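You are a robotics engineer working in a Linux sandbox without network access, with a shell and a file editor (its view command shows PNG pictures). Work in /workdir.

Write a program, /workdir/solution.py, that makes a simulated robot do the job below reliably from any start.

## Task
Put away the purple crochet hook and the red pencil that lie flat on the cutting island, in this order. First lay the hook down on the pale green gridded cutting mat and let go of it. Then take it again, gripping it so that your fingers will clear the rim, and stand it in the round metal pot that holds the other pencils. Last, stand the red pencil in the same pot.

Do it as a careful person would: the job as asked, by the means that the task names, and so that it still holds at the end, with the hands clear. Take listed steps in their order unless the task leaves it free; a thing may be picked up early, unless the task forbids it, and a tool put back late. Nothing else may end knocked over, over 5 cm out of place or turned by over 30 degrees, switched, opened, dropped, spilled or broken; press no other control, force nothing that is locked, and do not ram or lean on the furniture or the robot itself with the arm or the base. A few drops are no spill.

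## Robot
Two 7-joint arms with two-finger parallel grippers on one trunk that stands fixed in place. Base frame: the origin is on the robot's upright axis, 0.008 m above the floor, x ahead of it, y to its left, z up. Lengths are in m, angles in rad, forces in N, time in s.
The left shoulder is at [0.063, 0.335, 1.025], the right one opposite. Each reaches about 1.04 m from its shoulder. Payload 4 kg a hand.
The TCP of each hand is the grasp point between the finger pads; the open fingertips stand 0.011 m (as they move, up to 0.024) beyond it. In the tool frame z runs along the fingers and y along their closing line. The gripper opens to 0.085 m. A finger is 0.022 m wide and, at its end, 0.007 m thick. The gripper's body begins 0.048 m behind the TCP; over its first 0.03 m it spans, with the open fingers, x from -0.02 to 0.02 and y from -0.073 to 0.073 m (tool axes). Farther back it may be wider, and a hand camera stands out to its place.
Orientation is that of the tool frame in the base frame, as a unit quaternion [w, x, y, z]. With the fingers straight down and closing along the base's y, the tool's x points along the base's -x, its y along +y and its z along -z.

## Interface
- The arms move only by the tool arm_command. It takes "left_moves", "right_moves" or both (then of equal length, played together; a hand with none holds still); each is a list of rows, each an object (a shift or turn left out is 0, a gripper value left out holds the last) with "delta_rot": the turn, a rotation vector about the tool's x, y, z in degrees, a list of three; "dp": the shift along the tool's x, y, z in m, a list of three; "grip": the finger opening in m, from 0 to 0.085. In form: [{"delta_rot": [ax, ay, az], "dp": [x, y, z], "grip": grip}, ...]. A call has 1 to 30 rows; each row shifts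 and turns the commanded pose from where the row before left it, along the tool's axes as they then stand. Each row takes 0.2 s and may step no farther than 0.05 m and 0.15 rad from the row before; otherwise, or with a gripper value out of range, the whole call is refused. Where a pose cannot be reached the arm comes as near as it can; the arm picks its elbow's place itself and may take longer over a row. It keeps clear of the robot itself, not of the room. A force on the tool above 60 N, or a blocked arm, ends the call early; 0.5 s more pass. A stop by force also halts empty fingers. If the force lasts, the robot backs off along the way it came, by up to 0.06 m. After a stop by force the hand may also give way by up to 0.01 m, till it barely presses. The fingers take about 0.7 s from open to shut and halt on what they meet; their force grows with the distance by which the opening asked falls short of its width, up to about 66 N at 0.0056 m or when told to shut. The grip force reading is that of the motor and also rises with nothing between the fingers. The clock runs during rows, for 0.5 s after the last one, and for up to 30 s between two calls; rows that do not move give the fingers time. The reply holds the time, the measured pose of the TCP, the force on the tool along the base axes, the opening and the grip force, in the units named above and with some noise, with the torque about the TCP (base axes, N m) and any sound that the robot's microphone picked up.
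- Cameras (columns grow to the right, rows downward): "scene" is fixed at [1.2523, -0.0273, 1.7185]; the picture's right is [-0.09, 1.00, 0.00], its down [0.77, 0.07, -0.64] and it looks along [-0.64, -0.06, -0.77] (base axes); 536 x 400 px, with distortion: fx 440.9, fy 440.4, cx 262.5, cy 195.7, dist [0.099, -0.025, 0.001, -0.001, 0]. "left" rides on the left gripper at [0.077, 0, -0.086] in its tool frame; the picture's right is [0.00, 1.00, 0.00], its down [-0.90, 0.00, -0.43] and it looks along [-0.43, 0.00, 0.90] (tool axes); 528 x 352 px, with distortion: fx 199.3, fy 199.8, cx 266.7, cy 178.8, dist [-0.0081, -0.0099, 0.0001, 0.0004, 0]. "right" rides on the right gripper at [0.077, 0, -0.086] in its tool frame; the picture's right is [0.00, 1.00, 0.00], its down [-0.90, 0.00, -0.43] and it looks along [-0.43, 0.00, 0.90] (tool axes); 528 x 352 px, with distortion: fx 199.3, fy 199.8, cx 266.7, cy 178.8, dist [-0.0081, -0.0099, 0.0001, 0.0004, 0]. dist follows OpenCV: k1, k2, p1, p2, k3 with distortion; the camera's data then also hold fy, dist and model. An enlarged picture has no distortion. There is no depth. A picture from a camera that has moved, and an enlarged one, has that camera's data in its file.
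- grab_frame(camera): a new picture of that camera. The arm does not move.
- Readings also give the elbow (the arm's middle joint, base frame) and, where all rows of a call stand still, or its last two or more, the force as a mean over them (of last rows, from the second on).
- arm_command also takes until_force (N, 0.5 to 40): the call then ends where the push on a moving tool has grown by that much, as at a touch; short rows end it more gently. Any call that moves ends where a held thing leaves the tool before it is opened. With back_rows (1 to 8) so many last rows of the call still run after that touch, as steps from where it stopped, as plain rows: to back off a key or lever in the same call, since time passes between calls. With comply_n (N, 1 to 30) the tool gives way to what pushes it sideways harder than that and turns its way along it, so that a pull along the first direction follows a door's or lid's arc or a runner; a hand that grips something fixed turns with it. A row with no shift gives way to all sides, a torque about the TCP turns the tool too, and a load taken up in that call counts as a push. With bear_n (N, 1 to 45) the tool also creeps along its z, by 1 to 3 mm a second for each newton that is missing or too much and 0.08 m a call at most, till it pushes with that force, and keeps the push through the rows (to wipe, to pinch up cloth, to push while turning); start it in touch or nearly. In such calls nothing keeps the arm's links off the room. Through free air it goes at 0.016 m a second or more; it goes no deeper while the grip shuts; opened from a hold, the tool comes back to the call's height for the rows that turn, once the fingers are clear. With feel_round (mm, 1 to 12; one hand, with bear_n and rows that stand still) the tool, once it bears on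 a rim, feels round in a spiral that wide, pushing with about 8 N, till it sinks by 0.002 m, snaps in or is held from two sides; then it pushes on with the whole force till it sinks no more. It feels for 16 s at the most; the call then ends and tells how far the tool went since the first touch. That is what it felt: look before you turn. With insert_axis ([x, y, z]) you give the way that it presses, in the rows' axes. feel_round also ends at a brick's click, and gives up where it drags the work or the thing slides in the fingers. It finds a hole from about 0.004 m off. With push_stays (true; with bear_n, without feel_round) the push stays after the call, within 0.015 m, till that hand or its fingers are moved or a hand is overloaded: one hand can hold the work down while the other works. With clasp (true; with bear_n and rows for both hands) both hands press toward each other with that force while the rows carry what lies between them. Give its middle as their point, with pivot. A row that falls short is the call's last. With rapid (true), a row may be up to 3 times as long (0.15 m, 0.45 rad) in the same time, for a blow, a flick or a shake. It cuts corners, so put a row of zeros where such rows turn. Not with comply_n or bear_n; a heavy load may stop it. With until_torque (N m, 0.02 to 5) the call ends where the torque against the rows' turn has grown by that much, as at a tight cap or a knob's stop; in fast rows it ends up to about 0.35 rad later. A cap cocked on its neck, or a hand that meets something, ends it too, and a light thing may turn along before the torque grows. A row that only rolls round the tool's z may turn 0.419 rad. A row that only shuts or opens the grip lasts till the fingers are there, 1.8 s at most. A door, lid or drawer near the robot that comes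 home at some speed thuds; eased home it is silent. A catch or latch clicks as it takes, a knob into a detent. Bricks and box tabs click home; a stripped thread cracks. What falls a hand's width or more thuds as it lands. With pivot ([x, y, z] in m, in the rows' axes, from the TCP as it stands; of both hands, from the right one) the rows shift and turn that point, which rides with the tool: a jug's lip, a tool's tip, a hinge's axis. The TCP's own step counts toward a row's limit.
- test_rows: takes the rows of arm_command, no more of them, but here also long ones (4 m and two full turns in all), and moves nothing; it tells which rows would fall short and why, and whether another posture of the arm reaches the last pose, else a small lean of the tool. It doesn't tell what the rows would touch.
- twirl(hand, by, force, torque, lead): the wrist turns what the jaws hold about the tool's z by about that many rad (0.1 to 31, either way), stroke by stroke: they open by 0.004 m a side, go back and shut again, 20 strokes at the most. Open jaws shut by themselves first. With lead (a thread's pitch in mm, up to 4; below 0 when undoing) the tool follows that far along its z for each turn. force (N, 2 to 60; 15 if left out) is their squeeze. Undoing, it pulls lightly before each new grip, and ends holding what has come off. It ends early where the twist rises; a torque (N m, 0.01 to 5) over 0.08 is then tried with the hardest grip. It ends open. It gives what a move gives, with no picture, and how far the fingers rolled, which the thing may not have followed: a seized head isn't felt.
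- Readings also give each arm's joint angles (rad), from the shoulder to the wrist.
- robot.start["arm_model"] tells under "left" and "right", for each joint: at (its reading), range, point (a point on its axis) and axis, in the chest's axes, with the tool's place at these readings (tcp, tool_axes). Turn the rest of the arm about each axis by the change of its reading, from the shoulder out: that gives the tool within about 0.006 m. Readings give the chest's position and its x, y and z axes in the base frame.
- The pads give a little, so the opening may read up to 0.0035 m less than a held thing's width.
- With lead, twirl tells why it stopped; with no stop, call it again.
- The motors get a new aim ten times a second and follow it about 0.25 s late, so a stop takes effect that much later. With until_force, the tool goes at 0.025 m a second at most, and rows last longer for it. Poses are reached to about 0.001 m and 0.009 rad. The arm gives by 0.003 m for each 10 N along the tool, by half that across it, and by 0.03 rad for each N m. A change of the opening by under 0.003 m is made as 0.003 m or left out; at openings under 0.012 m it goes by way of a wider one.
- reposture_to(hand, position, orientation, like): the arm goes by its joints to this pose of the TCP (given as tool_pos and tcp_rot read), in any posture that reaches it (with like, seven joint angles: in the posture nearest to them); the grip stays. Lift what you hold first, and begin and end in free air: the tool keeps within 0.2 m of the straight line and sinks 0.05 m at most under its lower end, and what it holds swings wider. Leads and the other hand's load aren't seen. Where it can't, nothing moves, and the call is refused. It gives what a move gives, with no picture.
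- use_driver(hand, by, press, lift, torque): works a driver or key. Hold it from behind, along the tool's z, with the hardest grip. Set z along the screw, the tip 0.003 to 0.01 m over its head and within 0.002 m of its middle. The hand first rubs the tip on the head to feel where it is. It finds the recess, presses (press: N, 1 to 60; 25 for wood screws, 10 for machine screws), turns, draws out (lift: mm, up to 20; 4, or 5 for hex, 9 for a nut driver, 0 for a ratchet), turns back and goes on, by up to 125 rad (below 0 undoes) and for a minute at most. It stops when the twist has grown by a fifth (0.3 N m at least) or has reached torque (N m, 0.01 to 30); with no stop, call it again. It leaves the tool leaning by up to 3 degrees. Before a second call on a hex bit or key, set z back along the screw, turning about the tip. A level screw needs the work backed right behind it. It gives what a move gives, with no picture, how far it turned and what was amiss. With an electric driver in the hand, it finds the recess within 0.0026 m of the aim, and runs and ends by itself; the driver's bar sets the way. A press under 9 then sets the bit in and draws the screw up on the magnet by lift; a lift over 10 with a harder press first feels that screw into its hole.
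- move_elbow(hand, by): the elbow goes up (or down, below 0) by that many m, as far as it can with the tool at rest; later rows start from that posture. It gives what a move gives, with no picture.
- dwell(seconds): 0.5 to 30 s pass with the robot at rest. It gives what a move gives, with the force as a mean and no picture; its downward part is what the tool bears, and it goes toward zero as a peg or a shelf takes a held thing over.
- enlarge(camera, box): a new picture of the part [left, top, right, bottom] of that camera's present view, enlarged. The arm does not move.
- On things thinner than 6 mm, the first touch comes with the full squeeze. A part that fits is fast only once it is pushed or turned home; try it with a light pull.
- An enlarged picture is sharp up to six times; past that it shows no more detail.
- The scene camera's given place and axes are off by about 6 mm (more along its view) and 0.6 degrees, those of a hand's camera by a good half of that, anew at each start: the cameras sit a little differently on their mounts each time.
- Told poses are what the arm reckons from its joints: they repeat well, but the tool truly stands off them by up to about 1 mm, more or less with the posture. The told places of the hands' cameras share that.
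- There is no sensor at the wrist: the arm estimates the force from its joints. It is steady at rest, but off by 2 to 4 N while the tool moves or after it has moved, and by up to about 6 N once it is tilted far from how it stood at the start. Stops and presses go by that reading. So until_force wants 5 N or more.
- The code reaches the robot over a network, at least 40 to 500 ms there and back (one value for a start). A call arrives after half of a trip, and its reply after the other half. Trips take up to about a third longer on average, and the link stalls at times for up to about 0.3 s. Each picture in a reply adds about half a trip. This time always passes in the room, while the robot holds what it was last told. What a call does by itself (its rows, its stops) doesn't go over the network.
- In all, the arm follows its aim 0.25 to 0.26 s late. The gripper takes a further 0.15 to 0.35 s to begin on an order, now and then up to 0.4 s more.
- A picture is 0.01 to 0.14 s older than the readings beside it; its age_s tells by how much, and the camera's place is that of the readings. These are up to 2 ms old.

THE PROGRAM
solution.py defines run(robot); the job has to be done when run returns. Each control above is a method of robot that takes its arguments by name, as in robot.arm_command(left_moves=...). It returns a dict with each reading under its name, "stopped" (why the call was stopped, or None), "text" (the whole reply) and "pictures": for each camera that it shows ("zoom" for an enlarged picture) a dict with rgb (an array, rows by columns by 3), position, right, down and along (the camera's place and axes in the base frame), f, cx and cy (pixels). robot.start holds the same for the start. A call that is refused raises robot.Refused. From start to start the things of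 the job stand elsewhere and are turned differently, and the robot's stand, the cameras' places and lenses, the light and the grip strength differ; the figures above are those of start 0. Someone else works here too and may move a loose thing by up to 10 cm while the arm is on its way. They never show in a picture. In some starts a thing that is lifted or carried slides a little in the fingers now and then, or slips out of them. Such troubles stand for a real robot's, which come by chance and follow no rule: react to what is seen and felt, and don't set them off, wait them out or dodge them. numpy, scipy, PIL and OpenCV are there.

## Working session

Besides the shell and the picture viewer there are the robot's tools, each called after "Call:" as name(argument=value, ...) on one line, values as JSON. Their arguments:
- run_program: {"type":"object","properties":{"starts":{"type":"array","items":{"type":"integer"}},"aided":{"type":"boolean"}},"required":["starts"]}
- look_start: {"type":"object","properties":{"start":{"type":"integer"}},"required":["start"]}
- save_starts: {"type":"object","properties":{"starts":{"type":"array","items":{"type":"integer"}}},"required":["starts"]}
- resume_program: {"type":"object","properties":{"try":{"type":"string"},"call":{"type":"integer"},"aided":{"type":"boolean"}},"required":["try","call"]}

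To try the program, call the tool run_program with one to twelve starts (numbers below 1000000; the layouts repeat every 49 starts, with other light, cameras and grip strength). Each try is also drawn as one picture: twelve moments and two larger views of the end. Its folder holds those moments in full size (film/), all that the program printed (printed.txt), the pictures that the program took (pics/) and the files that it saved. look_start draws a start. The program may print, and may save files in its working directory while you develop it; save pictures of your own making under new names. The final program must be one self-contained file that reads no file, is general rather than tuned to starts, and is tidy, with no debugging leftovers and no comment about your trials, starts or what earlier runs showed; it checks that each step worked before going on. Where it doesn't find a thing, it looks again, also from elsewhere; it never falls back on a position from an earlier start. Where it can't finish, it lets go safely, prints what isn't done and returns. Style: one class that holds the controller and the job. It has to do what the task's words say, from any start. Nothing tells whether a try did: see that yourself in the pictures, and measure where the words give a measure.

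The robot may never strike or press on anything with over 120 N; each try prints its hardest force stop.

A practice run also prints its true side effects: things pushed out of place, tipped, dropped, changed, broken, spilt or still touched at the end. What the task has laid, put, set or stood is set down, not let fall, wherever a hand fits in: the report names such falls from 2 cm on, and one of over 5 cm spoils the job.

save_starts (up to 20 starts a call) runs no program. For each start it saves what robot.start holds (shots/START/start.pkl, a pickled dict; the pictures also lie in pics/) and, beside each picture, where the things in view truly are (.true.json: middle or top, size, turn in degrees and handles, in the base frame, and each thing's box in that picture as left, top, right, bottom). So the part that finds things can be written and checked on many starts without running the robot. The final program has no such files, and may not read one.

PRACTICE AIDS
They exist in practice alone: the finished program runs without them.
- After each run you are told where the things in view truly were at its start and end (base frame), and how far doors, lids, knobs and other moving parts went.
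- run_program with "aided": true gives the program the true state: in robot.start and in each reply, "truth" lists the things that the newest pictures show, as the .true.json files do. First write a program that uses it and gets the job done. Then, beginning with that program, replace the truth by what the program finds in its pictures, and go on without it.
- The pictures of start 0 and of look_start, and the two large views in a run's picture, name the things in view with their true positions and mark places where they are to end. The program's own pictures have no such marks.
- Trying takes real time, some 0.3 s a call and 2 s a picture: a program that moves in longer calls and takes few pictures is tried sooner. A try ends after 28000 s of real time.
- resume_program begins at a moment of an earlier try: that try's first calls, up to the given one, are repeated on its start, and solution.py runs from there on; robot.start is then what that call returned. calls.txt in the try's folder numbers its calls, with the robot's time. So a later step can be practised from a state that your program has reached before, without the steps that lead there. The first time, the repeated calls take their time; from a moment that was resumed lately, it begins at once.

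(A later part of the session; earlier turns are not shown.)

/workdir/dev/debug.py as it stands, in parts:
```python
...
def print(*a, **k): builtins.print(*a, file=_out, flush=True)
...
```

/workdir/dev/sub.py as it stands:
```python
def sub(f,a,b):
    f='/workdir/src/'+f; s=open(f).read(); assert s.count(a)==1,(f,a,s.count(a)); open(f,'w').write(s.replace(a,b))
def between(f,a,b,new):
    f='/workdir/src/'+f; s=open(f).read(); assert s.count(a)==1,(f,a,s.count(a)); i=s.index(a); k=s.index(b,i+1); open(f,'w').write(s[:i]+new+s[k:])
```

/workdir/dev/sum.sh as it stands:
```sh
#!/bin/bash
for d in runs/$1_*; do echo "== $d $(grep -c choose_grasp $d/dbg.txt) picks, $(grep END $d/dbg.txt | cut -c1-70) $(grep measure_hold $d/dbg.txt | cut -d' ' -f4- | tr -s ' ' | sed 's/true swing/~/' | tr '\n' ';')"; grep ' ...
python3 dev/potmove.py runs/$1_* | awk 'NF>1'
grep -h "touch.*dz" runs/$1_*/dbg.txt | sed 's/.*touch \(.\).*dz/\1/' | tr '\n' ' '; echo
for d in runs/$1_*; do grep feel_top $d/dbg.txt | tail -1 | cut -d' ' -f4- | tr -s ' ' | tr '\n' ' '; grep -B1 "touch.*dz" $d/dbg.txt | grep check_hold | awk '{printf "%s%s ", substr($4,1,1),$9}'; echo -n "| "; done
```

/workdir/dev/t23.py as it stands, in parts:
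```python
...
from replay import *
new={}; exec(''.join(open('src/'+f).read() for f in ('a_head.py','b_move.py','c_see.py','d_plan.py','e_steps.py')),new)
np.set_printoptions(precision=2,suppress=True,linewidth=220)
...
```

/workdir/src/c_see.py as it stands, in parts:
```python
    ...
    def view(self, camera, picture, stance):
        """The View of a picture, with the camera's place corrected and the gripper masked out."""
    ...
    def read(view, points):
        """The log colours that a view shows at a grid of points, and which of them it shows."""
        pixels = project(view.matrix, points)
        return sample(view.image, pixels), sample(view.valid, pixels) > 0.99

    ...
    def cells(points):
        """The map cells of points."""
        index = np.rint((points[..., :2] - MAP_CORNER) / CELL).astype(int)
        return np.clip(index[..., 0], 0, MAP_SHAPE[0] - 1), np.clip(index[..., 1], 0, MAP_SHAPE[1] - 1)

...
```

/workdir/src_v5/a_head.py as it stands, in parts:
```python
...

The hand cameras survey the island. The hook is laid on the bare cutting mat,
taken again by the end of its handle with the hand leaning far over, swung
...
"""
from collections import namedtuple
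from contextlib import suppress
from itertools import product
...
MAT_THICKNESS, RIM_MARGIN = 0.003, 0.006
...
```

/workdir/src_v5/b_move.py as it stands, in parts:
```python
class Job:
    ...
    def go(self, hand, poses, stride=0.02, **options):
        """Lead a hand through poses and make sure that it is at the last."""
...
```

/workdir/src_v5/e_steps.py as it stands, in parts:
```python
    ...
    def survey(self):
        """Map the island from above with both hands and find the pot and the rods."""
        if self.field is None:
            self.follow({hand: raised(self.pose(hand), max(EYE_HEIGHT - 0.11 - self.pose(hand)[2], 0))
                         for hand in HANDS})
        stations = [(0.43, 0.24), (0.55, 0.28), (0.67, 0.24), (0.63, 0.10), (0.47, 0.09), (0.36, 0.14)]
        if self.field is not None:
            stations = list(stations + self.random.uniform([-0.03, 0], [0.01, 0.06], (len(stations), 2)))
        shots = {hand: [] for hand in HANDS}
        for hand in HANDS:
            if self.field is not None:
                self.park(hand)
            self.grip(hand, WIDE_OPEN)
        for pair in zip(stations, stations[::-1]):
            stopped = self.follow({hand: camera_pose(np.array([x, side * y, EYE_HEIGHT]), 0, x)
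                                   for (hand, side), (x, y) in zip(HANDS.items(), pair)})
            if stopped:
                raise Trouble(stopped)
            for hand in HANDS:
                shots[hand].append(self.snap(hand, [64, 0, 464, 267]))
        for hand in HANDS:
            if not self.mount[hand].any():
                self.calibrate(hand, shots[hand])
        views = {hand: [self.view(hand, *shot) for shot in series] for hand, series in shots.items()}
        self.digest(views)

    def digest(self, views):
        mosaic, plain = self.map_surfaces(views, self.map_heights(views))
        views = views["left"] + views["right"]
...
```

```bash
cd /workdir && dev/sum.sh 029; echo; python3 dev/skid.py runs/029_*; python3 dev/slips.py runs/029_*
```

```text
== runs/029_start61 4 picks, END 259.0 138 standing {'hook', 'pencil'} cpu 51.644655194 hook True [2.52 0.5 ] ~ 3.6;pencil True [0.69 0.5 ] ~ 0.2;
   FINAL hook [-11. -15.  17.] span 0.146 90    FINAL pencil [ 19. -26.  21.] span 0.157 17 
== runs/029_start66 5 picks, END 337.0 181 standing {'pencil', 'hook'} cpu 59.969575194 hook True [-1.6 0.5] ~ 0.0;pencil True [12.83 0.5 ] ~ 14.5;pencil True [13.06 0.49] ~ 14.7;
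[53 110] untangle reposture [-0.08, -0.187, 0.239, 1.347, -0.241, 1.121, 0.335]
[99 199] !! /lay/travel: stopped in row 16 (right hand): the held thing left the tool
[125 244] !! /stand/travel: stopped in row 5 (left hand): the held thing left the tool
[153 286] !! /stand: the pencil has turned in the fingers 
   FINAL hook [ 25. -15.  15.] span 0.142 72    FINAL pencil [-25. -20.  22.] span 0.156 16 
== runs/029_start67 4 picks, END 290.1 149 standing {'pencil', 'hook'} cpu 42.807564759 hook True [-0.69 0.46] ~ -1.1;pencil True [-0.69 0.47] ~ 0.3;
   FINAL hook [-11.  30.  16.] span 0.143 106    FINAL pencil [-21. -23.  22.] span 0.156 16 
== runs/029_start69 4 picks, END 342.0 152 standing {'hook', 'pencil'} cpu 45.7644634 hook True [5.5 0.45] ~ 6.4;hook True [5.27 0.44] ~ 6.4;pencil True [0.46 0.46] ~ -0.1;
[69 155] !! /stand: the hook has turned in the fingers 
   FINAL hook [-14.  28.  16.] span 0.144 106    FINAL pencil [-19. -24.  23.] span 0.157 16 
== runs/029_start70 4 picks, END 287.5 147 standing {'pencil', 'hook'} cpu 47.195617455 hook True [-0.69 0.5 ] ~ 0.6;pencil True [-0.92 0.5 ] ~ 0.1;
   FINAL hook [-24. -19.  15.] span 0.143 73    FINAL pencil [30. -7. 21.] span 0.154 19 
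== runs/029_start72 6 picks, END 408.8 194 standing {'hook', 'pencil'} cpu 50.347877438 hook True [-0.92 0.5 ] ~ 0.6;pencil True [-0.69 0.5 ] ~ 0.4;
[120 258] MOVED red [0.688, -0.27, 0.941] -177.0 -> [0.665, -0.21, 0.941] -177.0 90 /pick/travel
[121 258] !! /pick/confirm: the pencil is not where it was expected None
   FINAL hook [ 21. -23.  15.] span 0.143 73    FINAL pencil [-26.  19.  21.] span 0.156 17 
== runs/029_start73 5 picks, END 371.5 189 standing {'pencil', 'hook'} cpu 50.388494502 hook True [-0. 0.48] ~ 1.1;pencil True [-0.23 0.47] ~ -1.1;
[39 81] MOVED crochet hook [0.701, -0.095, 0.932] 79.0 -> [0.703, -0.021, 0.932] 76.0 0 /pick/travel
[41 82] !! /pick/confirm: the hook is not where it was expected None
[148 294] !! /stand: the pot has been moved 
   FINAL hook [-16.  27.  16.] span 0.143 106    FINAL pencil [-22. -24.  22.] span 0.156 15 
== runs/029_start74 4 picks, END 299.8 145 standing {'pencil', 'hook'} cpu 44.672393263 hook True [-0. 0.46] ~ 1.0;pencil True [0.23 0.29] ~ 1.0;
   FINAL hook [-14. -17.  12.] span 0.137 64    FINAL pencil [ 31. -10.  22.] span 0.155 17 
== runs/029_start75 4 picks, END 286.9 151 standing {'hook', 'pencil'} cpu 42.315437226 hook True [-1.38 0.5 ] ~ -0.3;pencil True [-0. 0.5] ~ -0.4;
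   FINAL hook [-19.  24.  16.] span 0.143 106    FINAL pencil [-12. -30.  22.] span 0.156 16 
== runs/029_start76 4 picks, END 274.6 148 standing {'pencil', 'hook'} cpu 55.694298355 hook True [-0.46 0.5 ] ~ -0.1;pencil True [0.46 0.47] ~ -0.8;
   FINAL hook [ 29. -11.  16.] span 0.143 73    FINAL pencil [-17. -26.  22.] span 0.155 18 
== runs/029_start77 5 picks, END 380.3 169 standing {'hook', 'pencil'} cpu 45.977515381 hook True [-0.23 0.44] ~ -0.4;pencil True [0.69 0.5 ] ~ 0.2;
[40 93] MOVED crochet hook [0.699, -0.003, 0.937] 126.0 -> [0.761, -0.011, 0.937] 126.0 0 /pick/travel
[42 94] !! /pick/confirm: the hook is not where it was expected None
   FINAL hook [-18.  25.  15.] span 0.143 106    FINAL pencil [-13. -30.  22.] span 0.156 16 
== runs/029_start78 6 picks, END 391.8 200 standing {'hook', 'pencil'} cpu 53.727706107 hook True [-1.15 0.5 ] ~ 0.1;pencil True [0.23 0.5 ] ~ 0.5;
[39 78] MOVED crochet hook [0.661, 0.018, 0.93] 84.0 -> [0.695, 0.016, 0.93] 84.0 0 /pick/travel
[40 79] MOVED crochet hook [0.695, 0.016, 0.93] 84.0 -> [0.721, 0.015, 0.93] 84.0 0 /pick/travel
[41 79] !! /pick/confirm: the hook is not where it was expected (array([0.7946, 0.0084, 0.929 , 3.0305, 0.    ]), np.float64(0.95), np.float32(0.10198147))
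[84 147] !! /pick: stopped in row 4 (left hand): the held thing left the tool
[131 261] untangle reposture [-0.038, -0.187, 0.274, 1.339, -0.225, 1.127, 0.342]
   FINAL hook [-11.  31.  16.] span 0.144 90    FINAL pencil [-17. -26.  22.] span 0.155 17 
runs/029_start61 96 /pick pot [0. 2. 0.] 0 0 | 97 /pick pen [1. 2. 0.]
T 3.3 F -2.6 T 0.2 T -1.7 T -1.2 F -2.9 T 1.1 F -2.0 T 2.3 F -1.9 T 1.5 F -3.8 T -1.3 F -1.6 T -1.2 F -3.5 T 0.9 F -2.2 T 0.4 F -3.1 T 0.6 F -2.2 T 0.7 F -4.5 
[-0.2 -0.2 0.8 1.5] h-1.2 p2.9 | [-1.2 0.6 0.4 -0.7 -0.6] h0.3 p2.6 | [ 0.2 0.3 -0.1 0.7] h1.9 p2.6 | [-0.2 1.5 -1. 1.9] h-0.4 p2.2 | [1.7 0.5 1.7 0.9] h-2.7 p0.8 | [-0.6 -0.3 -0.4 -0.7 -0.6] h0.6 p4.5 | [-0.1 1.3 0.7 -0.1] h1.6 p2.1 | [-0.3 -0.2 -0.2 0.3] h2.0 p4.3 | [-0.4 0.2 0.1 0. ] h0.5 p3.1 | [-0.3 0.3 0. 0.5] h1.0 p3.2 | [-0.5 -0.4 -0.1 0. ] h0.3 p2.8 | [0.1 0.2 0.2 0.1 0.2] h2.6 p3.9 | 
029_start61 c H(-15,-20)r25 f0 t85 s146 > H(-15,-20)r25 f2 t85 s146 > (-15,-20)r25 f0 t86 s146 > (-11,-16)r19 f0 t90 s146
029_start61 p H(16,-16)r23 f-1 t9 s160 > (19,-26)r32 f-1 t17 s157
029_start66 c H(13,-10)r16 f0 t81 s146 > H(13,-10)r16 f2 t81 s146 > (25,-15)r29 f0 t72 s142
029_start66 p H(-17,-11)r20 f0 t8 s159 > H(-17,-11)r20 f2 t8 s159 > (-24,-20)r31 f0 t16 s156 > (-25,-20)r32 f0 t16 s156
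029_start67 c H(-6,19)r20 f0 t99 s146 > H(-6,19)r20 f2 t99 s146 > (-10,30)r32 f0 t106 s143
029_start67 p H(-12,-16)r20 f0 t8 s160 > (-21,-23)r31 f0 t16 s156
029_start69 c H(-9,19)r21 f-0 t99 s146 > (-14,28)r31 f-0 t106 s144
029_start69 p H(-11,-16)r19 f-0 t8 s160 > (-19,-24)r31 f-0 t16 s157
029_start70 c H(-13,-15)r20 f0 t81 s146 > H(-12,-14)r18 f2 t81 s146 > H(-13,-15)r20 f2 t81 s146 > (-24,-19)r31 f0 t73 s143
029_start70 p H(18,-7)r19 f0 t10 s159 > (30,-7)r31 f0 t19 s154
029_start72 c H(12,-13)r18 f-0 t82 s146 > H(13,-13)r18 f2 t82 s146 > (21,-23)r31 f-0 t73 s143
029_start72 p H(-11,18)r21 f-1 t7 s161 > (-20,25)r32 f-1 t15 s158 > (-26,19)r32 f-1 t17 s156
029_start73 c H(-11,19)r22 f0 t99 s146 > H(-11,19)r22 f2 t99 s146 > (-16,27)r31 f0 t106 s143
029_start73 p H(-16,-16)r23 f0 t8 s159 > (-22,-24)r33 f0 t15 s156
029_start74 c H(-14,-15)r21 f0 t82 s146 > H(-13,-16)r21 f2 t82 s146 > (-14,-18)r23 f0 t65 s137
029_start74 p H(18,-9)r20 f0 t9 s160 > (31,-10)r33 f0 t17 s155
029_start75 c H(-12,16)r20 f0 t98 s146 > H(-13,16)r21 f2 t98 s146 > (-19,24)r31 f0 t106 s143
029_start75 p H(-10,-19)r21 f0 t9 s160 > (-11,-30)r32 f0 t16 s156 > (-12,-30)r32 f0 t16 s156
029_start76 c H(16,-7)r17 f0 t82 s147 > H(17,-7)r18 f2 t82 s147 > (28,-11)r30 f0 t73 s143
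029_start76 p H(-7,-21)r22 f0 t11 s159 > (-8,-26)r27 f0 t15 s157 > (-17,-26)r31 f0 t18 s155
029_start77 c H(-12,18)r22 f0 t98 s146 > H(-12,18)r22 f1 t98 s147 > (-18,25)r31 f0 t106 s143
029_start77 p H(-12,-19)r22 f0 t9 s159 > (-13,-30)r33 f0 t16 s156
029_start78 c H(-3,24)r24 f0 t85 s146 > H(-3,24)r24 f0 t85 s147 > H(-3,22)r22 f0 t85 s147 > (-7,23)r24 f0 t89 s146 > (-11,31)r33 f0 t90 s144
029_start78 p H(-10,-17)r20 f0 t9 s160 > (-17,-26)r31 f0 t17 s155
029_start66 99 /lay/travel p t+6.0 moved 0.19 h 0.06 tcp-pot [ 0.25 -0.04] landed-tcp [-0.02 -0.01] z0.005
029_start66 125 /stand/travel p t+3.6 moved 0.06 h 0.09 tcp-pot [0.16 0.04] landed-tcp [ 0.03 -0.06] z0.004
029_start78 84 /pick c t+1.6 moved 0.00 h 0.04 tcp-pot [ 0.01 -0.31] landed-tcp [ 0.07 -0.  ] z0.009
```

```bash
cd /workdir && sed -n '/choose_grasp pencil/,$p' runs/029_start61/dbg.txt | head -14 | cut -c1-220; sed -n 90,99p runs/029_start61/calls.txt | cut -c1-200; grep -B4 -A4 "pot has been moved" runs/029_start73/dbg.txt | cut -c1-200; ls runs/029_start61/pics | sed -n 1,400p | tr '\n' ' ' | cut -c1-1500
```

```text
[87 161] choose_grasp pencil right reach 0.014 turn 180 pitch 10 roll 0 [ 0.  17.7]
[91 172] confirm pencil [ 0.6144 -0.1109  0.9298  3.1007  0.    ] [0.95 0.04] err al -2.4 ac -0.5 z -0.2 an -0.3
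[93 176] touch True [ 0.602 -0.11   0.952 -0.04   0.17   0.001] F[-2.2, -0.9, 2.2] over -0.0
[93 176] feel_top [-0.2 -0.2  0.8]
[100 188] check_hold pencil w0.0085 centre err al 2.7 ac -1.8 y -0.9
[102 192] touch True [0.647 0.008 0.955 1.709 0.173 0.001] F[-1.0, -0.2, 2.2] over 2.5
[106 196] confirm pencil [ 0.6436  0.0175  0.9298 -1.4401  0.    ] [0.98 0.03] err al -0.2 ac 0.1 z -0.2 an 0.5
[106 196] choose_grasp pencil right reach 0.141 turn 180 pitch 40 roll 0 [0.3 7.7]
[110 205] confirm pencil [ 0.6448  0.0217  0.9298 -1.4464  0.    ] [0.99 1.33] err al -4.2 ac 1.2 z -0.2 an 0.1
[112 210] touch True [ 0.663 -0.125  0.953  1.697  0.696 -0.004] F[-0.8, -0.1, 1.6] over 0.8
[112 210] feel_top [-0.2 -0.2  0.8  1.5]
[118 220] find_pot [ 0.474  -0.023   0.9263] [0.48 0.22] [-2.  24.   0.3]
[119 220] measure_hold pencil True [0.69 0.5 ] true swing 0.2
[119 220] check_hold pencil w0.0087 centre err al 2.9 ac -0.2 y 0.0
90 172.4 s arm_command
91 172.5 s enlarge
92 173.7 s arm_command
93 176.4 s arm_command
94 177.2 s arm_command
95 178.8 s arm_command
96 180.9 s arm_command
97 181.7 s arm_command
98 183.3 s test_rows
99 187.4 s arm_command
[140 279] MOVED fabric bolt [0.672, 0.018, 0.638] -92.0 -> [0.644, -0.321, 0.581] -91.0 0 /pick
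[142 283] touch True [ 0.681 -0.228  0.954 -1.584  0.875  0.005] F[0.3, 0.0, 0.9] over -1.7
[142 283] feel_top [-0.1  1.3  0.7 -0.1]
[148 294] find_pot [0.808  0.219  0.9273] [0.42 0.42] [95.  62.   0.3]
[148 294] !! /stand: the pot has been moved (np.float64(0.42482395874220935), np.float64(0.42192788670734344))
the pot has been moved
[149 294] find_pot [0.808  0.219  0.9273] [0.42 0.42] [95.  62.   0.3]
[161 312] find_pot [0.711  0.159  0.9273] [0.43 0.25] [-2.   2.   0.3]
[161 312] find_standing hook 0.75
[161 312] find_pencils 5
000_left.json 000_left.png 000_right.json 000_right.png 000_scene.json 000_scene.png 004_zoom.json 004_zoom.png 005_zoom.json 005_zoom.png 007_zoom.json 007_zoom.png 008_zoom.json 008_zoom.png 010_zoom.json 010_zoom.png 011_zoom.json 011_zoom.png 014_zoom.json 014_zoom.png 015_zoom.json 015_zoom.png 018_zoom.json 018_zoom.png 019_zoom.json 019_zoom.png 021_zoom.json 021_zoom.png 022_zoom.json 022_zoom.png 023_zoom.json 023_zoom.png 030_zoom.json 030_zoom.png 032_zoom.json 032_zoom.png 034_zoom.json 034_zoom.png 036_zoom.json 036_zoom.png 047_zoom.json 047_zoom.png 064_zoom.json 064_zoom.png 070_zoom.json 070_zoom.png 081_zoom.json 081_zoom.png 082_zoom.json 082_zoom.png 091_zoom.json 091_zoom.png 099_zoom.json 099_zoom.png 101_zoom.json 101_zoom.png 103_zoom.json 103_zoom.png 106_zoom.json 106_zoom.png 111_zoom.json 111_zoom.png 128_zoom.json 128_zoom.png 133_zoom.json 133_zoom.png 142_zoom.json 142_zoom.png 143_zoom.json 143_zoom.png 150_zoom.json 150_zoom.png 156_zoom.json 156_zoom.png 158_zoom.json 158_zoom.png 160_zoom.json 160_zoom.png 162_zoom.json 162_zoom.png 
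```

```bash
cd /workdir && cat src/c_see.py | sed -n 1,235p
```

```text
    # ------------------------------------------------------------------ pictures

    def snap(self, camera, box):
        """An enlarged picture, with the pose and the opening of the hand that took it."""
        picture = self.robot.enlarge(camera=camera, box=[int(v) for v in box])["pictures"]["zoom"]
        return picture, ((*self.frame(camera), self.opening(camera)) if camera in HANDS else None)

    def view(self, camera, picture, stance):
        """The View of a picture, with the camera's place corrected and the gripper masked out."""
        image = np.log(picture["rgb"].astype(np.float32) + 8)
        eye = np.array(picture["position"], float)
        if stance:
            eye += stance[1] @ self.mount[camera]
        lens = np.array([[picture["f"], 0, picture["cx"]], [0, picture["f"], picture["cy"]], [0, 0, 1]])
        turn = lens @ np.array([picture["right"], picture["down"], picture["along"]])
        matrix = np.c_[turn, -turn @ eye]
        valid = np.ones(image.shape[:2], np.float32)
        if stance:
            tcp, axes, opening = stance
            spheres = hand_spheres(opening)
            spheres = spheres[spheres[:, 2] > -0.09]
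            centres = tcp + spheres[:, :3] @ axes.T
            rays = (centres - eye) / norm(centres - eye)[:, None]
            across = np.cross(rays, axes[:, 1])
            across /= norm(across)[:, None]
            arc = np.linspace(0, 2 * np.pi, 16, endpoint=False)[:, None, None]
            ring = (np.cos(arc) * across + np.sin(arc) * np.cross(rays, across)) * (spheres[:, 3:] + 0.0025)
            for outline in project(matrix, centres + ring).transpose(1, 0, 2):
                cv2.fillPoly(valid, [np.clip(outline, -9999, 9999).astype(np.int32)], 0)
        return View(image, valid, matrix)

    def look_at(self, camera, points):
        """A View of just as much of the camera's field as shows the points."""
        lens = self.robot.start["pictures"][camera]
        eye, turn = np.array(lens["position"]), np.array([lens["right"], lens["down"], lens["along"]])
        if camera in HANDS:
            tcp, axes = self.frame(camera)
            eye, turn = tcp + axes @ CAMERA, turn @ self.frame(camera, self.robot.start)[1] @ axes.T
        pixels = project(np.c_[turn, -turn @ eye], points) * lens["f"] + [lens["cx"], lens["cy"]]
        size = np.array(lens["rgb"].shape[1::-1])
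        low = np.clip(pixels.min(0), 0, size - 60)
        high = np.clip(pixels.max(0), low + 60, size)
        return self.view(camera, *self.snap(camera, [*low, *high]))

    @staticmethod
    def block(centre, half, bottom, top):
        """The corners of an upright square block."""
        return np.array([[centre[0] + x, centre[1] + y, z]
                         for x, y, z in product((-half, half), (-half, half), (bottom, top))])

    @staticmethod
    def level_grid(corner, shape, step, height):
        rows, columns = np.indices(shape)
        return np.dstack([corner[0] + rows * step, corner[1] + columns * step, np.full(shape, height)])

    @staticmethod
    def read(view, points):
        """The log colours that a view shows at a grid of points, and which of them it shows."""
        pixels = project(view.matrix, points)
        return sample(view.image, pixels), sample(view.valid, pixels) > 0.99

    @staticmethod
    def tint(image):
        """Red over green and blue over green."""
        return image[..., ::2] - image[..., 1:2]

    def calibrate(self, hand, shots):
        """Find how a camera sits on its mount from the edges of the open finger pads."""
        tcp, axes, opening = shots[0][1]
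        matrix = self.view(hand, *shots[0]).matrix
        inner, outer, tip = opening / 2, opening / 2 + 0.0066, 0.011
        edges = np.array([[(0.011, inner, tip), (0.011, outer, tip)], [(0.011, inner, tip), (-0.011, inner, tip)],
                          [(-0.011, inner, tip), (-0.011, inner, -0.02)], [(0.011, inner, tip), (0.011, inner, -0.02)],
                          [(0.011, outer, tip), (0.011, outer, -0.02)]])
        edges = np.concatenate([edges, edges * [1, -1, 1]])
        steps = np.linspace(0.15, 0.85, 8)[:, None]
        points = (edges[:, :1] * (1 - steps) + edges[:, 1:] * steps).reshape(-1, 3)
        run = np.diff(project(matrix, tcp + edges @ axes.T), axis=1)[:, 0]
        normals = np.repeat(run[:, ::-1] * [1, -1] / norm(run)[:, None], len(steps), 0)
        greys = [np.log(picture["rgb"].mean(2).astype(np.float32) + 8) for picture, _ in shots]
        shift = np.zeros(3)
        for span, blur in ((0.008, 1.5), (0.0012, 0.8)):
            tried = shift + np.array(list(product(np.linspace(-span, span, 21), repeat=3)))
            pixels = project(matrix, tcp + (points - tried[:, None]) @ axes.T)
            score = 0
            for grey in greys:
                slope = np.dstack(np.gradient(cv2.GaussianBlur(grey, (0, 0), blur))[::-1])
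                score = score + np.sqrt(np.abs(dot(sample(slope, pixels), normals))).mean(1)
            shift = tried[np.argmax(score)]
        self.mount[hand] = self.mount[hand] + shift

    # ------------------------------------------------------------------ finding things

    @classmethod
    def stereo(cls, views, heights, shrink):
        """Points on the edges that the views agree on, found by sweeping a level plane."""
        def small(image):
            return cv2.resize(image, None, fx=1 / shrink, fy=1 / shrink, interpolation=cv2.INTER_AREA)

        def plane(matrix, height):
            return np.c_[matrix[:, :2], matrix[:, 2] * height + matrix[:, 3]]

        def mismatch(difference):
            return cv2.blur(cv2.transform(np.abs(difference), np.ones((1, 3))), (7, 7))

        scale = np.array([[1, 0, (1 - shrink) / 2], [0, 1, (1 - shrink) / 2], [0, 0, shrink]]) / shrink
        views = [View(small(v.image), small(v.valid), scale @ v.matrix) for v in views]
        smooth = [cv2.GaussianBlur(v.image, (0, 0), 0.9) for v in views]
        details = [image - cv2.GaussianBlur(image, (0, 0), 3.5) for image in smooth]
        size, cloud = views[0].valid.shape[::-1], []
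        for index, view in enumerate(views):
            costs = np.empty((len(heights), *view.valid.shape), np.float32)
            for level, height in enumerate(heights):
                first, second = np.full((2, *view.valid.shape), 9, np.float32)
                for other in set(range(len(views))) - {index}:
                    warp = plane(views[other].matrix, height) @ np.linalg.inv(plane(view.matrix, height))
                    seen, valid = (cv2.warpPerspective(a, warp, size, flags=cv2.INTER_LINEAR | cv2.WARP_INVERSE_MAP)
                                   for a in (details[other], views[other].valid))
                    cost = mismatch(seen - details[index]) + 9 * (1 - valid)
                    first, second = np.minimum(first, cost), np.minimum(second, np.maximum(first, cost))
                costs[level] = (first + second) / 2
            best = np.clip(costs.argmin(0), 1, len(heights) - 2)
            below, least, above = (np.take_along_axis(costs, best[None] + k, 0)[0] for k in (-1, 0, 1))
            costs[np.abs(heights[:, None, None] - heights[best]) < 0.007 + 0.006 * shrink] = 9
            sure = (least < 0.6 * mismatch(details[index])) & (least < 0.7 * costs.min(0))
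            sure &= (least <= np.minimum(below, above)) & (cv2.erode(view.valid, disc(3)) > 0.99)
            sure = cv2.morphologyEx(sure.astype(np.uint8), cv2.MORPH_OPEN, np.ones((3, 3))) > 0
            edge = np.hypot(*np.gradient(smooth[index], axis=(0, 1))).sum(2)
            sure &= edge > 0.75 * cv2.dilate(edge, disc(6))
            part = (below - above) / np.maximum(2 * (np.maximum(below, above) - least), 1e-6)
            level = (heights[best] + np.clip(part, -0.5, 0.5) * (heights[1] - heights[0]))[sure]
            rows, columns = np.nonzero(sure)
            eye, rays = cls.eye(view), np.c_[columns, rows, np.ones(len(rows))] @ np.linalg.inv(view.matrix[:, :3]).T
            cloud.append(eye + rays * ((level - eye[2]) / rays[:, 2])[:, None])
        return cloud

    @staticmethod
    def agreed(clouds, within):
        """The points of several clouds that another cloud has too."""
        kept = []
        for index, cloud in enumerate(clouds):
            others = cKDTree(np.vstack(clouds[:index] + clouds[index + 1:]))
            kept.append(cloud[others.query(cloud, distance_upper_bound=within)[0] < within])
        return np.vstack(kept)

    @staticmethod
    def cells(points):
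        """The map cells of points."""
        index = np.rint((points[..., :2] - MAP_CORNER) / CELL).astype(int)
        return np.clip(index[..., 0], 0, MAP_SHAPE[0] - 1), np.clip(index[..., 1], 0, MAP_SHAPE[1] - 1)

    def map_heights(self, views):
        """Set the height of the top and the relief of what lies on it, from each hand's views."""
        levels, self.relief, flat = [], np.zeros(MAP_SHAPE), np.zeros(MAP_SHAPE, bool)
        heights = np.arange(EYE_HEIGHT - 0.47, EYE_HEIGHT - 0.2, 0.004)
        for series in views.values():
            cloud = self.agreed(self.stereo(series, heights, 1) + self.stereo(series, heights[::2], 2), 0.005)
            cloud = cloud[np.unique(np.rint(cloud / 0.012), axis=0, return_index=True)[1]], cloud
            counts = [np.sum(np.abs(cloud[0][:, 2] - height) < 0.005) for height in heights]
            level = np.median(cloud[0][np.abs(cloud[0][:, 2] - heights[np.argmax(counts)]) < 0.007, 2])
            above = cloud[1][:, 2] - level + MAT_THICKNESS
            np.maximum.at(self.relief, self.cells(cloud[1]), np.where(above > 0.016, above, 0))
            flat[self.cells(cloud[1][np.abs(above - MAT_THICKNESS) < 0.008])] = True
            levels.append(level - MAT_THICKNESS / 2)
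        self.top = np.median(self.felt or levels)
        return flat

    def map_surfaces(self, views, flat):
        """Set which map cells are the mat and which of them are bare. Returns the colours of all
        cells and which of the others are free of edges."""
        grid = self.level_grid(MAP_CORNER, MAP_SHAPE, CELL, self.top + MAT_THICKNESS)
        layers, slopes = [], []
        for series in views.values():
            stack = []
            for view in series:
                image, valid = self.read(view._replace(image=cv2.GaussianBlur(view.image, (0, 0), 1.2)), grid)
                stack.append(np.where(valid[..., None], image, np.nan))
                slopes.append(np.hypot(*np.gradient(stack[-1], axis=(0, 1))).max(2))
            if layers:
                stack = stack - middle((middle(stack) - middle(layers)).reshape(-1, 3))
            layers += list(stack)
        mosaic = middle(layers)
        plain = middle(slopes) < 0.07
        tint, light = self.tint(mosaic), mosaic[..., 1]
        bright = light > np.nanpercentile(light[flat], 90) - 0.4
        labels, count = ndimage.label(ndimage.binary_opening(bright, disc(3)))
        inner = ndimage.binary_erosion(labels > 0, disc(3))
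        marks = ndimage.sum(flat & inner, labels, np.arange(1, count + 1))
        if not count or marks.max() < 30:
            raise Trouble("the cutting mat was not found")
        self.mat = ndimage.binary_fill_holes(labels == 1 + np.argmax(marks))
        depth = ndimage.distance_transform_edt(self.mat) * CELL
        colour = middle(mosaic[(depth > 0.01) & (depth < 0.04)])
        off = tint - self.tint(colour)
        bluer = np.clip(np.nanpercentile(off[depth > 0.01, 1], 90) / 2, 0.04, 0.1)
        bare = self.mat & (np.abs(off[..., 0]) < 0.1) & (off[..., 1] < bluer) & (light > colour[1] - 0.3)
        bare = ndimage.median_filter(bare, 3)
        for things in (self.mat & ~bare, ~ndimage.binary_dilation(self.mat, disc(2)) & ~plain):
            labels = ndimage.label(ndimage.binary_fill_holes(things))[0]
            for label, box in enumerate(ndimage.find_objects(labels), 1):
                thing = labels[box] == label
                if thing.sum() >= 8 and max(thing.shape) * CELL < 0.065:
                    self.relief[box] = np.maximum(self.relief[box], 0.02 * thing)
        self.bare = bare & (self.relief == 0)
        return mosaic, plain & ~self.mat & (self.relief == 0)

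    def map_free_top(self, plain):
        """Set which map cells are the empty top between the mat, the pot and the rods, and how far
        each cell is outside that part of the island (below 0 inside it)."""
        marks = np.transpose(self.cells(np.array([self.pot, *(place[:3] for place in self.lying.values())])))
        hull, ring = np.zeros(MAP_SHAPE, np.uint8), np.zeros(MAP_SHAPE, np.uint8)
        cv2.fillPoly(hull, [cv2.convexHull(np.vstack([np.argwhere(self.mat), marks])[:, ::-1].astype(np.int32))], 1)
        for row, column in marks[1:]:
            cv2.circle(ring, (int(column), int(row)), 7, 1)
        labels = ndimage.label(ndimage.binary_opening(plain, disc(2)))[0]
        counts = np.bincount(labels[ring > 0], minlength=2)
        self.free = (labels == 1 + np.argmax(counts[1:])) & (cv2.dilate(hull, disc(5)) > 0)
        outside = (hull == 0) | (self.relief > 0.025)
        self.astray = (ndimage.distance_transform_edt(outside) - ndimage.distance_transform_edt(~outside)) * CELL

    def tidy_relief(self, mosaic):
        """Drop tall specks, and fill in tall things between their edges wherever the top doesn't show."""
        for least in (0.1, 0.06):
            support = cv2.filter2D((self.relief > least - 0.02).astype(np.float32), -1, disc(8))
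            self.relief[(self.relief > least) & (support < 16)] = 0
        tall = np.where(self.relief > 0.025, self.relief, 0).astype(np.float32)
        filled = cv2.dilate(cv2.morphologyEx(tall, cv2.MORPH_CLOSE, disc(40)), disc(8))
        clear = np.zeros(MAP_SHAPE, bool)
        for name, place in self.lying.items():
            clear[self.cells(along_rod(place, np.arange(0, RODS[name].length, CELL / 2)))] = True
        clear = ndimage.binary_dilation(clear, disc(4)) | self.mat | self.free
        clear |= np.abs(mosaic - middle(mosaic[self.free])).max(2) < 0.25
        clear |= norm(self.level_grid(MAP_CORNER, MAP_SHAPE, CELL, self.top) - self.pot) < POT_RADIUS + 0.03
        self.relief = np.maximum(self.relief, filled * ndimage.binary_opening(~clear, disc(3)))
```

```bash
cd /workdir && cat src/c_see.py | sed -n '236,$p'
```

```text
    def rim_scores(self, views, corner, shape, step):
        """For each place of a grid, how much of a ring like the pot's rim the views show round it."""
        reach = int(POT_RADIUS / step) + 4
        rows, columns = np.mgrid[-reach:reach + 1, -reach:reach + 1] * step
        ring = np.exp(-((np.hypot(rows, columns) - POT_RADIUS + 0.001) / 0.002) ** 2)
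        ring /= ring.sum()
        twice = 2 * np.arctan2(columns, rows)
        grid = self.level_grid(corner, shape, step, self.top + POT_HEIGHT)
        total, weight = 0, 0.3
        for view in views:
            image, valid = self.read(view, grid)
            valid = ndimage.binary_erosion(valid, iterations=3).astype(float)
            dx, dy = np.gradient(cv2.GaussianBlur(image.mean(2), (0, 0), 0.8) / step)
            strength = valid / (dx ** 2 + dy ** 2 + 30 ** 2)
            total = total + (cv2.filter2D((dx ** 2 - dy ** 2) * strength, -1, ring * np.cos(twice))
                             + cv2.filter2D(2 * dx * dy * strength, -1, ring * np.sin(twice)))
            weight = weight + cv2.filter2D(valid, -1, ring)
        return total / weight

    def find_pot(self, views, near=None):
        """The middle of the pot's foot, or None."""
        if near is None:
            corner, shape, step = MAP_CORNER, tuple(2 * n for n in MAP_SHAPE), CELL / 2
        else:
            corner, shape, step = near[:2] - 0.18, (360, 360), 0.001
        scores = self.rim_scores(views, corner, shape, step)
        best = np.unravel_index(np.argmax(scores), shape)
        self.debug = scores[best], np.max(np.where(np.hypot(*(np.indices(shape) - np.array(best)[:, None, None])) * step > 0.012, scores, 0))
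        return np.r_[corner + np.array(best) * step, self.top] if scores[best] > 0.38 else None

    def find_pencils(self, views):
        """The feet and the tops of the pencils in the pot, found by their sharpened wooden ends."""
        turns, radii = np.radians(np.arange(0, 360, 1.5)), np.arange(0.038, 0.068, 0.0015)
        heights = np.arange(POT_HEIGHT + 0.016, PENCIL_TOPS, 0.002)
        grid = self.pot + (way(turns)[:, None] * radii[:, None])[:, :, None] + heights[:, None] * UP
        blobs, colours = [], []
        for view in views:
            pixels = project(view.matrix, grid)
            millimetre = norm(pixels - np.roll(pixels, 1, 0)).mean() / (1000 * radii.mean() * turns[1])
            image = cv2.GaussianBlur(view.image, (0, 0), 0.5 * millimetre)
            over = image - np.median(image, (0, 1))
            warmth = over[..., 0] - over[..., 2]
            wood = np.clip(np.minimum.reduce([warmth / 0.3, (1.1 - warmth) / 0.3, over[..., 1] / 0.4]), 0, 1)
            blob = cv2.GaussianBlur(wood, (0, 0), 1.5 * millimetre) - cv2.GaussianBlur(wood, (0, 0), 7 * millimetre)
            pixels = pixels.reshape(len(turns), -1, 2)
            blobs.append(sample(blob, pixels))
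            colours.append(sample(cv2.GaussianBlur(image, (0, 0), millimetre), pixels))
        scores = (np.mean(blobs, 0) - np.std(blobs, 0) - 0.5 * norm(np.std(colours, 0))).reshape(grid.shape[:3])
        peaks = scores == ndimage.maximum_filter(scores, (7, 15, 40), mode=("wrap", "nearest", "nearest"))
        cones = grid[peaks & (scores > 0.15)]
        feet = self.pot + 0.024 * way(bearing(cones - self.pot))
        return list(zip(feet, feet + 1.16 * (cones - feet)))

    def find_standing(self, name, views):
        """The foot and the top of a rod that stands in the pot, leaning on its rim; or None."""
        rod, steps = RODS[name], np.arange(-0.045, 0.046, 0.005)
        feet = np.array([(x, y, POT_FLOOR) for x, y in product(steps, steps) if np.hypot(x, y) < 0.047])
        rims = (POT_RADIUS - 0.003 - rod.width / 2) * way(np.radians(np.arange(0, 360, 3))) + POT_HEIGHT * UP
        upward = rims[:, None] - feet
        upward /= norm(upward)[..., None]
        along = np.linspace(0.02, rod.length - 0.02, 16)
        points = self.pot + feet[:, None] + along[:, None] * upward[:, :, None]
        scores = []
        for view in views:
            tint = self.tint(cv2.GaussianBlur(view.image, (0, 0), 1.5))
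            like = np.clip(self.likeness(name, tint - np.median(tint, (0, 1))) / 0.7, 0, 1)
            seen = sample(like, project(view.matrix, points).reshape(len(rims), -1, 2))
            seen = seen.reshape(points.shape[:3])
            scores.append([seen[..., along < rod.body].mean(-1), seen[..., rod.length - along < rod.body].mean(-1)])
        scores = np.mean(scores, 0).max(0)
        best = np.unravel_index(np.argmax(scores), scores.shape)
        self.debug = scores[best]
        foot = self.pot + feet[best[1]]
        return (foot, foot + rod.length * upward[best]) if scores[best] > 0.45 else None

    @staticmethod
    def likeness(name, tint):
        """About 1 for the colour of the rod and 0 for a dull one, given the tint over the ground's."""
        red, blue = tint[..., 0], tint[..., 1]
        if name == "hook":
            return np.minimum(red / 0.37, blue / 0.52) - 2 * np.maximum(red - blue - 0.1, 0)
        return red + np.minimum(blue + 0.15, 0) - 2 * np.maximum(blue - 0.3, 0)

    def fit_rod(self, name, view, line):
        """Fit a rod to what a view shows near a line through the middle of its coloured body. Returns
        that line, the share of the body that shows, and a vote for the tip lying ahead; or None."""
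        rod, step = RODS[name], 0.0005
        along, across = np.arange(-0.17, 0.17, step), np.arange(-0.018, 0.0181, step)
        inside, span = np.abs(across) < 0.33 * rod.width, round(rod.body / step)
        flanks = [np.abs(across - side * (rod.width / 2 + 0.005)) < 0.002 for side in (-1, 1)]
        for _ in range(3):
            left = way(line[3] + np.pi / 2)
            image, valid = self.read(view, along_rod(line, along)[:, None] + across[:, None] * left)
            near = valid & (np.abs(along) < rod.body * 0.7)[:, None] & (np.abs(across) > rod.width * 0.7)
            if near.sum() < 200:
                return None
            image = cv2.GaussianBlur(image, (0, 0), 1.2)
            like = self.likeness(name, self.tint(image) - np.median(self.tint(image)[near], 0)) * valid
            known = valid[:, inside].all(1)
            ground = np.minimum(*(like[:, flank].mean(1) for flank in flanks))
            profile = ndimage.gaussian_filter1d(like[:, inside].mean(1) - np.maximum(ground, 0), 2)
            full = np.percentile(profile[np.abs(along) < rod.body / 2], 85)
            if full < 0.35:
                return None
            gain = known * np.clip(profile / full - 0.55, -0.3, 0.3)
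            slide = along[np.argmax(ndimage.uniform_filter1d(gain, span) - 0.02 * np.abs(along))]
            hits = (np.abs(along - slide) < rod.body / 2) & (gain > 0)
            if hits.sum() < 40:
                return None
            weight = np.maximum(like[hits] - 0.4 * full, 1e-6) * (np.abs(across) < rod.width)
            skew, offset = np.polyfit(along[hits] - slide, weight @ across / weight.sum(1), 1)
            line = np.r_[along_rod(line, slide) + offset * left, line[3] + np.arctan(skew), line[4]]
        beyond = np.abs(along - slide) - rod.body / 2
        if np.mean(gain[(beyond > 0.012) & (beyond < 0.035)] > 0) > 0.3:
            return None
        if (weight > 0.15 * full).sum(1).mean() * step > rod.width * 1.6:
            return None
        soft = cv2.blur(image, (3, 5))
        ridge = np.minimum(norm(soft[:, 8:-8] - soft[:, :-16]), norm(soft[:, 8:-8] - soft[:, 16:]))
        ridge = ridge[:, np.abs(across[8:-8]) < 0.003]
        tips = [(beyond > 0.004) & (beyond < 0.7 * (rod.length - rod.body)) & (side * (along - slide) > 0)
                & valid[:, np.abs(across) < 0.007].all(1) for side in (-1, 1)]
        marks = [np.median(ridge[tip], 0).max() if tip.sum() > 5 else 0.12 for tip in tips]
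        return line, hits.sum() / span, marks[1] - marks[0]

    def streaks(self, name, view, near):
        """The lines of the streaks of a rod's colour that a view shows on the top."""
        corner, shape = (MAP_CORNER, (693, 933)) if near is None else (near[:2] - 0.3, (400, 400))
        grid = self.level_grid(corner, shape, 0.0015, self.top + RODS[name].height / 2)
        image, valid = self.read(view, grid)
        if not valid.any():
            return
        tint = self.tint(cv2.GaussianBlur(image, (0, 0), 1))
        labels = ndimage.label(valid & (self.likeness(name, tint - np.median(tint[valid], 0)) > 0.45))[0]
        for label, box in enumerate(ndimage.find_objects(labels), 1):
            points = grid[box][labels[box] == label]
            if 50 < len(points) < 1500:
                spread, axes = np.linalg.eigh(np.cov(points[:, :2].T))
                if spread[1] > 0.008 ** 2 and spread[0] < 0.006 ** 2:
                    centre = points.mean(0)
                    yield np.r_[centre[:2], self.ground(centre) + RODS[name].height / 2, bearing(axes[:, 1]), 0]

    def without_pot(self, view):
        """The view without what the pot hides."""
        ring = self.pot + POT_RADIUS * way(np.radians(np.arange(0, 360, 15)))
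        points, valid = np.vstack([ring, ring + POT_HEIGHT * UP]), view.valid.copy()
        if (points @ view.matrix[2, :3] + view.matrix[2, 3]).min() > 0.02:
            cv2.fillPoly(valid, [cv2.convexHull(project(view.matrix, points).astype(np.int32))], 0)
        return view._replace(valid=valid)

    def find_rod(self, name, views, near=None):
        """Where a rod lies, as the place of its butt followed by its heading and slope; or None."""
        rod, views = RODS[name], [self.without_pot(view) for view in views]
        tries = [(view, line) for view in views for line in self.streaks(name, view, near)]
        for last in (False, False, True):
            fits = [(self.fit_rod(name, view, line), view) for view, line in tries]
            fits = [(*fit, self.eye(view)) for fit, view in fits if fit and fit[1] > 0.5]
            if not fits:
                return None
            lines, shares, votes, eyes = map(np.array, zip(*fits))
            alike = (norm(lines[:, None, :3] - lines[:, :3]) < 0.025) & (
                np.abs(np.sin(lines[:, None, 3] - lines[:, 3])) < 0.2)
            best = np.argmax(alike @ shares + 0.1 * shares)
            kept, turned = alike[best], np.sign(np.cos(lines[:, 3] - lines[best, 3]))
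            weights = shares ** 12 * kept / (shares ** 12 @ kept)
            ahead = (weights * turned) @ way(lines[:, 3]) * np.sign((weights * turned) @ votes + 1e-9)
            slope = lines[best, 4] * np.sign(ahead @ way(lines[best, 3]))
            line = np.r_[weights @ lines[:, :3], bearing(ahead), slope]
            if not last:
                line = self.lift_line(rod, line, lines[kept], eyes[kept])
                tries = [(view, line) for view in views]
        self.debug = kept.sum(), len(fits), shares[kept].max(), (weights * turned) @ votes
        sure = kept.sum() > 1 and shares[kept].max() > 0.6
        return np.r_[along_rod(line, -rod.body / 2), line[3:]] if sure else None

    def lift_line(self, rod, line, sights, eyes):
        """A rod's line, lifted off the ground where its sights from several eyes cross above it."""
        normals = np.array([np.cross(along_rod(sight, 1) - sight[:3], sight[:3] - eye)
                            for sight, eye in zip(sights, eyes)])
        normals /= norm(normals)[:, None]
        free, ends = np.array([way(line[3] + np.pi / 2), UP]), along_rod(line, [-rod.body / 2, rod.body / 2])
        if len(eyes) < 2 or np.linalg.svd(normals @ free.T, compute_uv=False)[1] < 0.1:
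            return line
        ends += [np.linalg.lstsq(normals @ free.T, dot(normals, eyes - end), rcond=None)[0] @ free for end in ends]
        lowest = self.ground(ends) + rod.height / 2
        if (ends[:, 2] - lowest).max() < 0.008:
            return np.r_[line[:2], lowest.max(), line[3], 0]
        ends[:, 2] = np.maximum(ends[:, 2], lowest)
        ahead = ends[1] - ends[0]
        return np.r_[ends.mean(0), bearing(ahead), np.arcsin(ahead[2] / norm(ahead))]

    def measure_hold(self):
        """The grasp of a rod held by its tip, turned in the fingers as far as the hand's camera
        shows its butt to have swung; or None."""
        grasp, (tcp, axes) = self.taken, self.frame(self.taken.hand)
        swings, across = np.arange(0.6, -0.2, -0.004), np.arange(-0.015, 0.0151, 0.001)
        butts = np.array([rod_in_hand(grasp._replace(pitch=grasp.pitch + swing))[0] for swing in swings])
        strip = tcp + (butts[:, None] + across[:, None] * [0, 1, 0]) @ axes.T
        view = self.look_at(grasp.hand, strip.reshape(-1, 3))
        image = cv2.blur(self.read(view, strip)[0], (3, 3))
        colour = np.median(image[swings > 0.5][:, np.abs(across) < 0.003], (0, 1))
        apart = norm(self.tint(image - colour)) + 0.25 * np.abs((image - colour).mean(2))
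        like = np.clip(1.5 - apart / 0.25, 0, 1)
        clear = 1 - np.minimum(like[:, :4].mean(1), like[:, -4:].mean(1))
        scores = np.cumsum((like[:, np.abs(across) < 0.006] - 0.5) * clear[:, None], 0).max(1)
        best = np.argmax(scores - 20 * np.abs(swings))
        self.debug = np.degrees(swings[best]), scores[best] / (best + 1)
        if scores[best] < 0.28 * best or swings[best] > 0.45:
            return None
        return grasp._replace(pitch=grasp.pitch + swings[best])

    @staticmethod
    def eye(view):
        return -np.linalg.solve(view.matrix[:, :3], view.matrix[:, 3])

    def ground(self, point):
        """The height of the surface at a place."""
        return self.top + MAT_THICKNESS * self.mat[self.cells(point)]
```

```bash
cd /workdir && cp -r src src_v6 && cat > /tmp/e.py <<'EOF'
import sys; sys.path.insert(0,'dev')
from sub import *
between('a_head.py','The hand cameras survey the island.','"""\nfrom collections','''The hand cameras survey the island. The hook is laid on the bare cutting mat and
let go. It is taken again near its tip with the hand leaning far over, swung
upright, and set down butt first in a gap between the pencils in the pot, with
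the fingers above the rim. The red pencil follows it into the pot. A rod that
lies so that its tip can't be taken is first laid down another way round.
''')
sub('e_steps.py','''        if self.field is not None:
            stations = list(''','''        if self.top is not None:
            stations = list(''')
sub('e_steps.py','''        """Map the island from above with both hands and find the pot and the rods."""''','''        """Look over the whole island with both hands, from other places each time."""''')
sub('e_steps.py','''        views = {hand: [self.view(hand, *shot) for shot in series] for hand, series in shots.items()}
        self.digest(views)

    def digest(self, views):
''','''        self.map_island({hand: [self.view(hand, *shot) for shot in series] for hand, series in shots.items()})

    def map_island(self, views):
        """Set the maps and find the pot and the rods, from each hand's views."""
''')
between('c_see.py','''            cloud = cloud[np.unique(''','''            levels.append(''','''            spread = cloud[np.unique(np.rint(cloud / 0.012), axis=0, return_index=True)[1], 2]
            counts = [np.sum(np.abs(spread - height) < 0.005) for height in heights]
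            level = np.median(spread[np.abs(spread - heights[np.argmax(counts)]) < 0.007])
            above = cloud[:, 2] - level + MAT_THICKNESS
            np.maximum.at(self.relief, self.cells(cloud), np.where(above > 0.016, above, 0))
            flat[self.cells(cloud[np.abs(above - MAT_THICKNESS) < 0.008])] = True
''')
sub('c_see.py','''        """Set the height of the top and the relief of what lies on it, from each hand's views."""''','''        """Set the height of the top and the relief of what lies on it. Returns which map cells
        show flat markings, such as the mat's grid."""''')
sub('c_see.py','''    # ------------------------------------------------------------------ pictures''','''
    # ------------------------------------------------------------------ pictures''')
EOF
python3 /tmp/e.py
cat > build.sh <<'EOF'
#!/bin/bash
cd /workdir
python3 - "$1" <<'PY'
import re,sys
parts=[open('src/'+f).read().strip('\n') for f in ('a_head.py','b_move.py','c_see.py','d_plan.py','e_steps.py')]
s=parts[0]+'\n\n\n'+'\n\n'.join(parts[1:])+'\n'
if sys.argv[1]=='final': s=''.join(l for l in s.splitlines(True) if not l.strip().startswith('self.debug'))
else: s+=open('dev/debug.py').read()
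open('solution.py','w').write(s)
PY
python3 -m py_compile solution.py && wc -l solution.py
EOF
./build.sh final; grep -n "debug" solution.py; awk 'length>120{print FILENAME": "FNR": "length}' solution.py
cat > dev/lint.py <<'EOF'
import ast,re
s=open('/workdir/solution.py').read(); t=ast.parse(s)
names=[n.name for n in ast.walk(t) if isinstance(n,(ast.FunctionDef,ast.ClassDef))]
names+=[x.id for n in t.body if isinstance(n,ast.Assign) for x in ast.walk(n.targets[0]) if isinstance(x,ast.Name)]
names+=[a.asname or a.name for n in t.body if isinstance(n,(ast.Import,ast.ImportFrom)) for a in n.names]
for n in names:
    if len(re.findall(r'\b'+n+r'\b',s))<2: print('unused',n)
st={n.attr for n in ast.walk(t) if isinstance(n,ast.Attribute) and isinstance(n.ctx,ast.Store)}; ld={n.attr for n in ast.walk(t) if isinstance(n,ast.Attribute) and isinstance(n.ctx,ast.Load)}
print('attrs never read',st-ld)
for f in ast.walk(t):
    if isinstance(f,ast.FunctionDef):
        S={n.id for n in ast.walk(f) if isinstance(n,ast.Name) and isinstance(n.ctx,ast.Store)}|{a.arg for a in f.args.args}; L={n.id for n in ast.walk(f) if isinstance(n,ast.Name) and isinstance(n.ctx,ast.Load)}
        if S-L-{'_'}: print(f.name,S-L-{'_'})
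print('triple blank',len(re.findall(r'\n\n\n\n',s)),'double blank in class',len(re.findall(r'\n\n\n    ',s)))
EOF
python3 dev/lint.py
```

```text
1262 solution.py
attrs never read {'weight'}
triple blank 0 double blank in class 0
```

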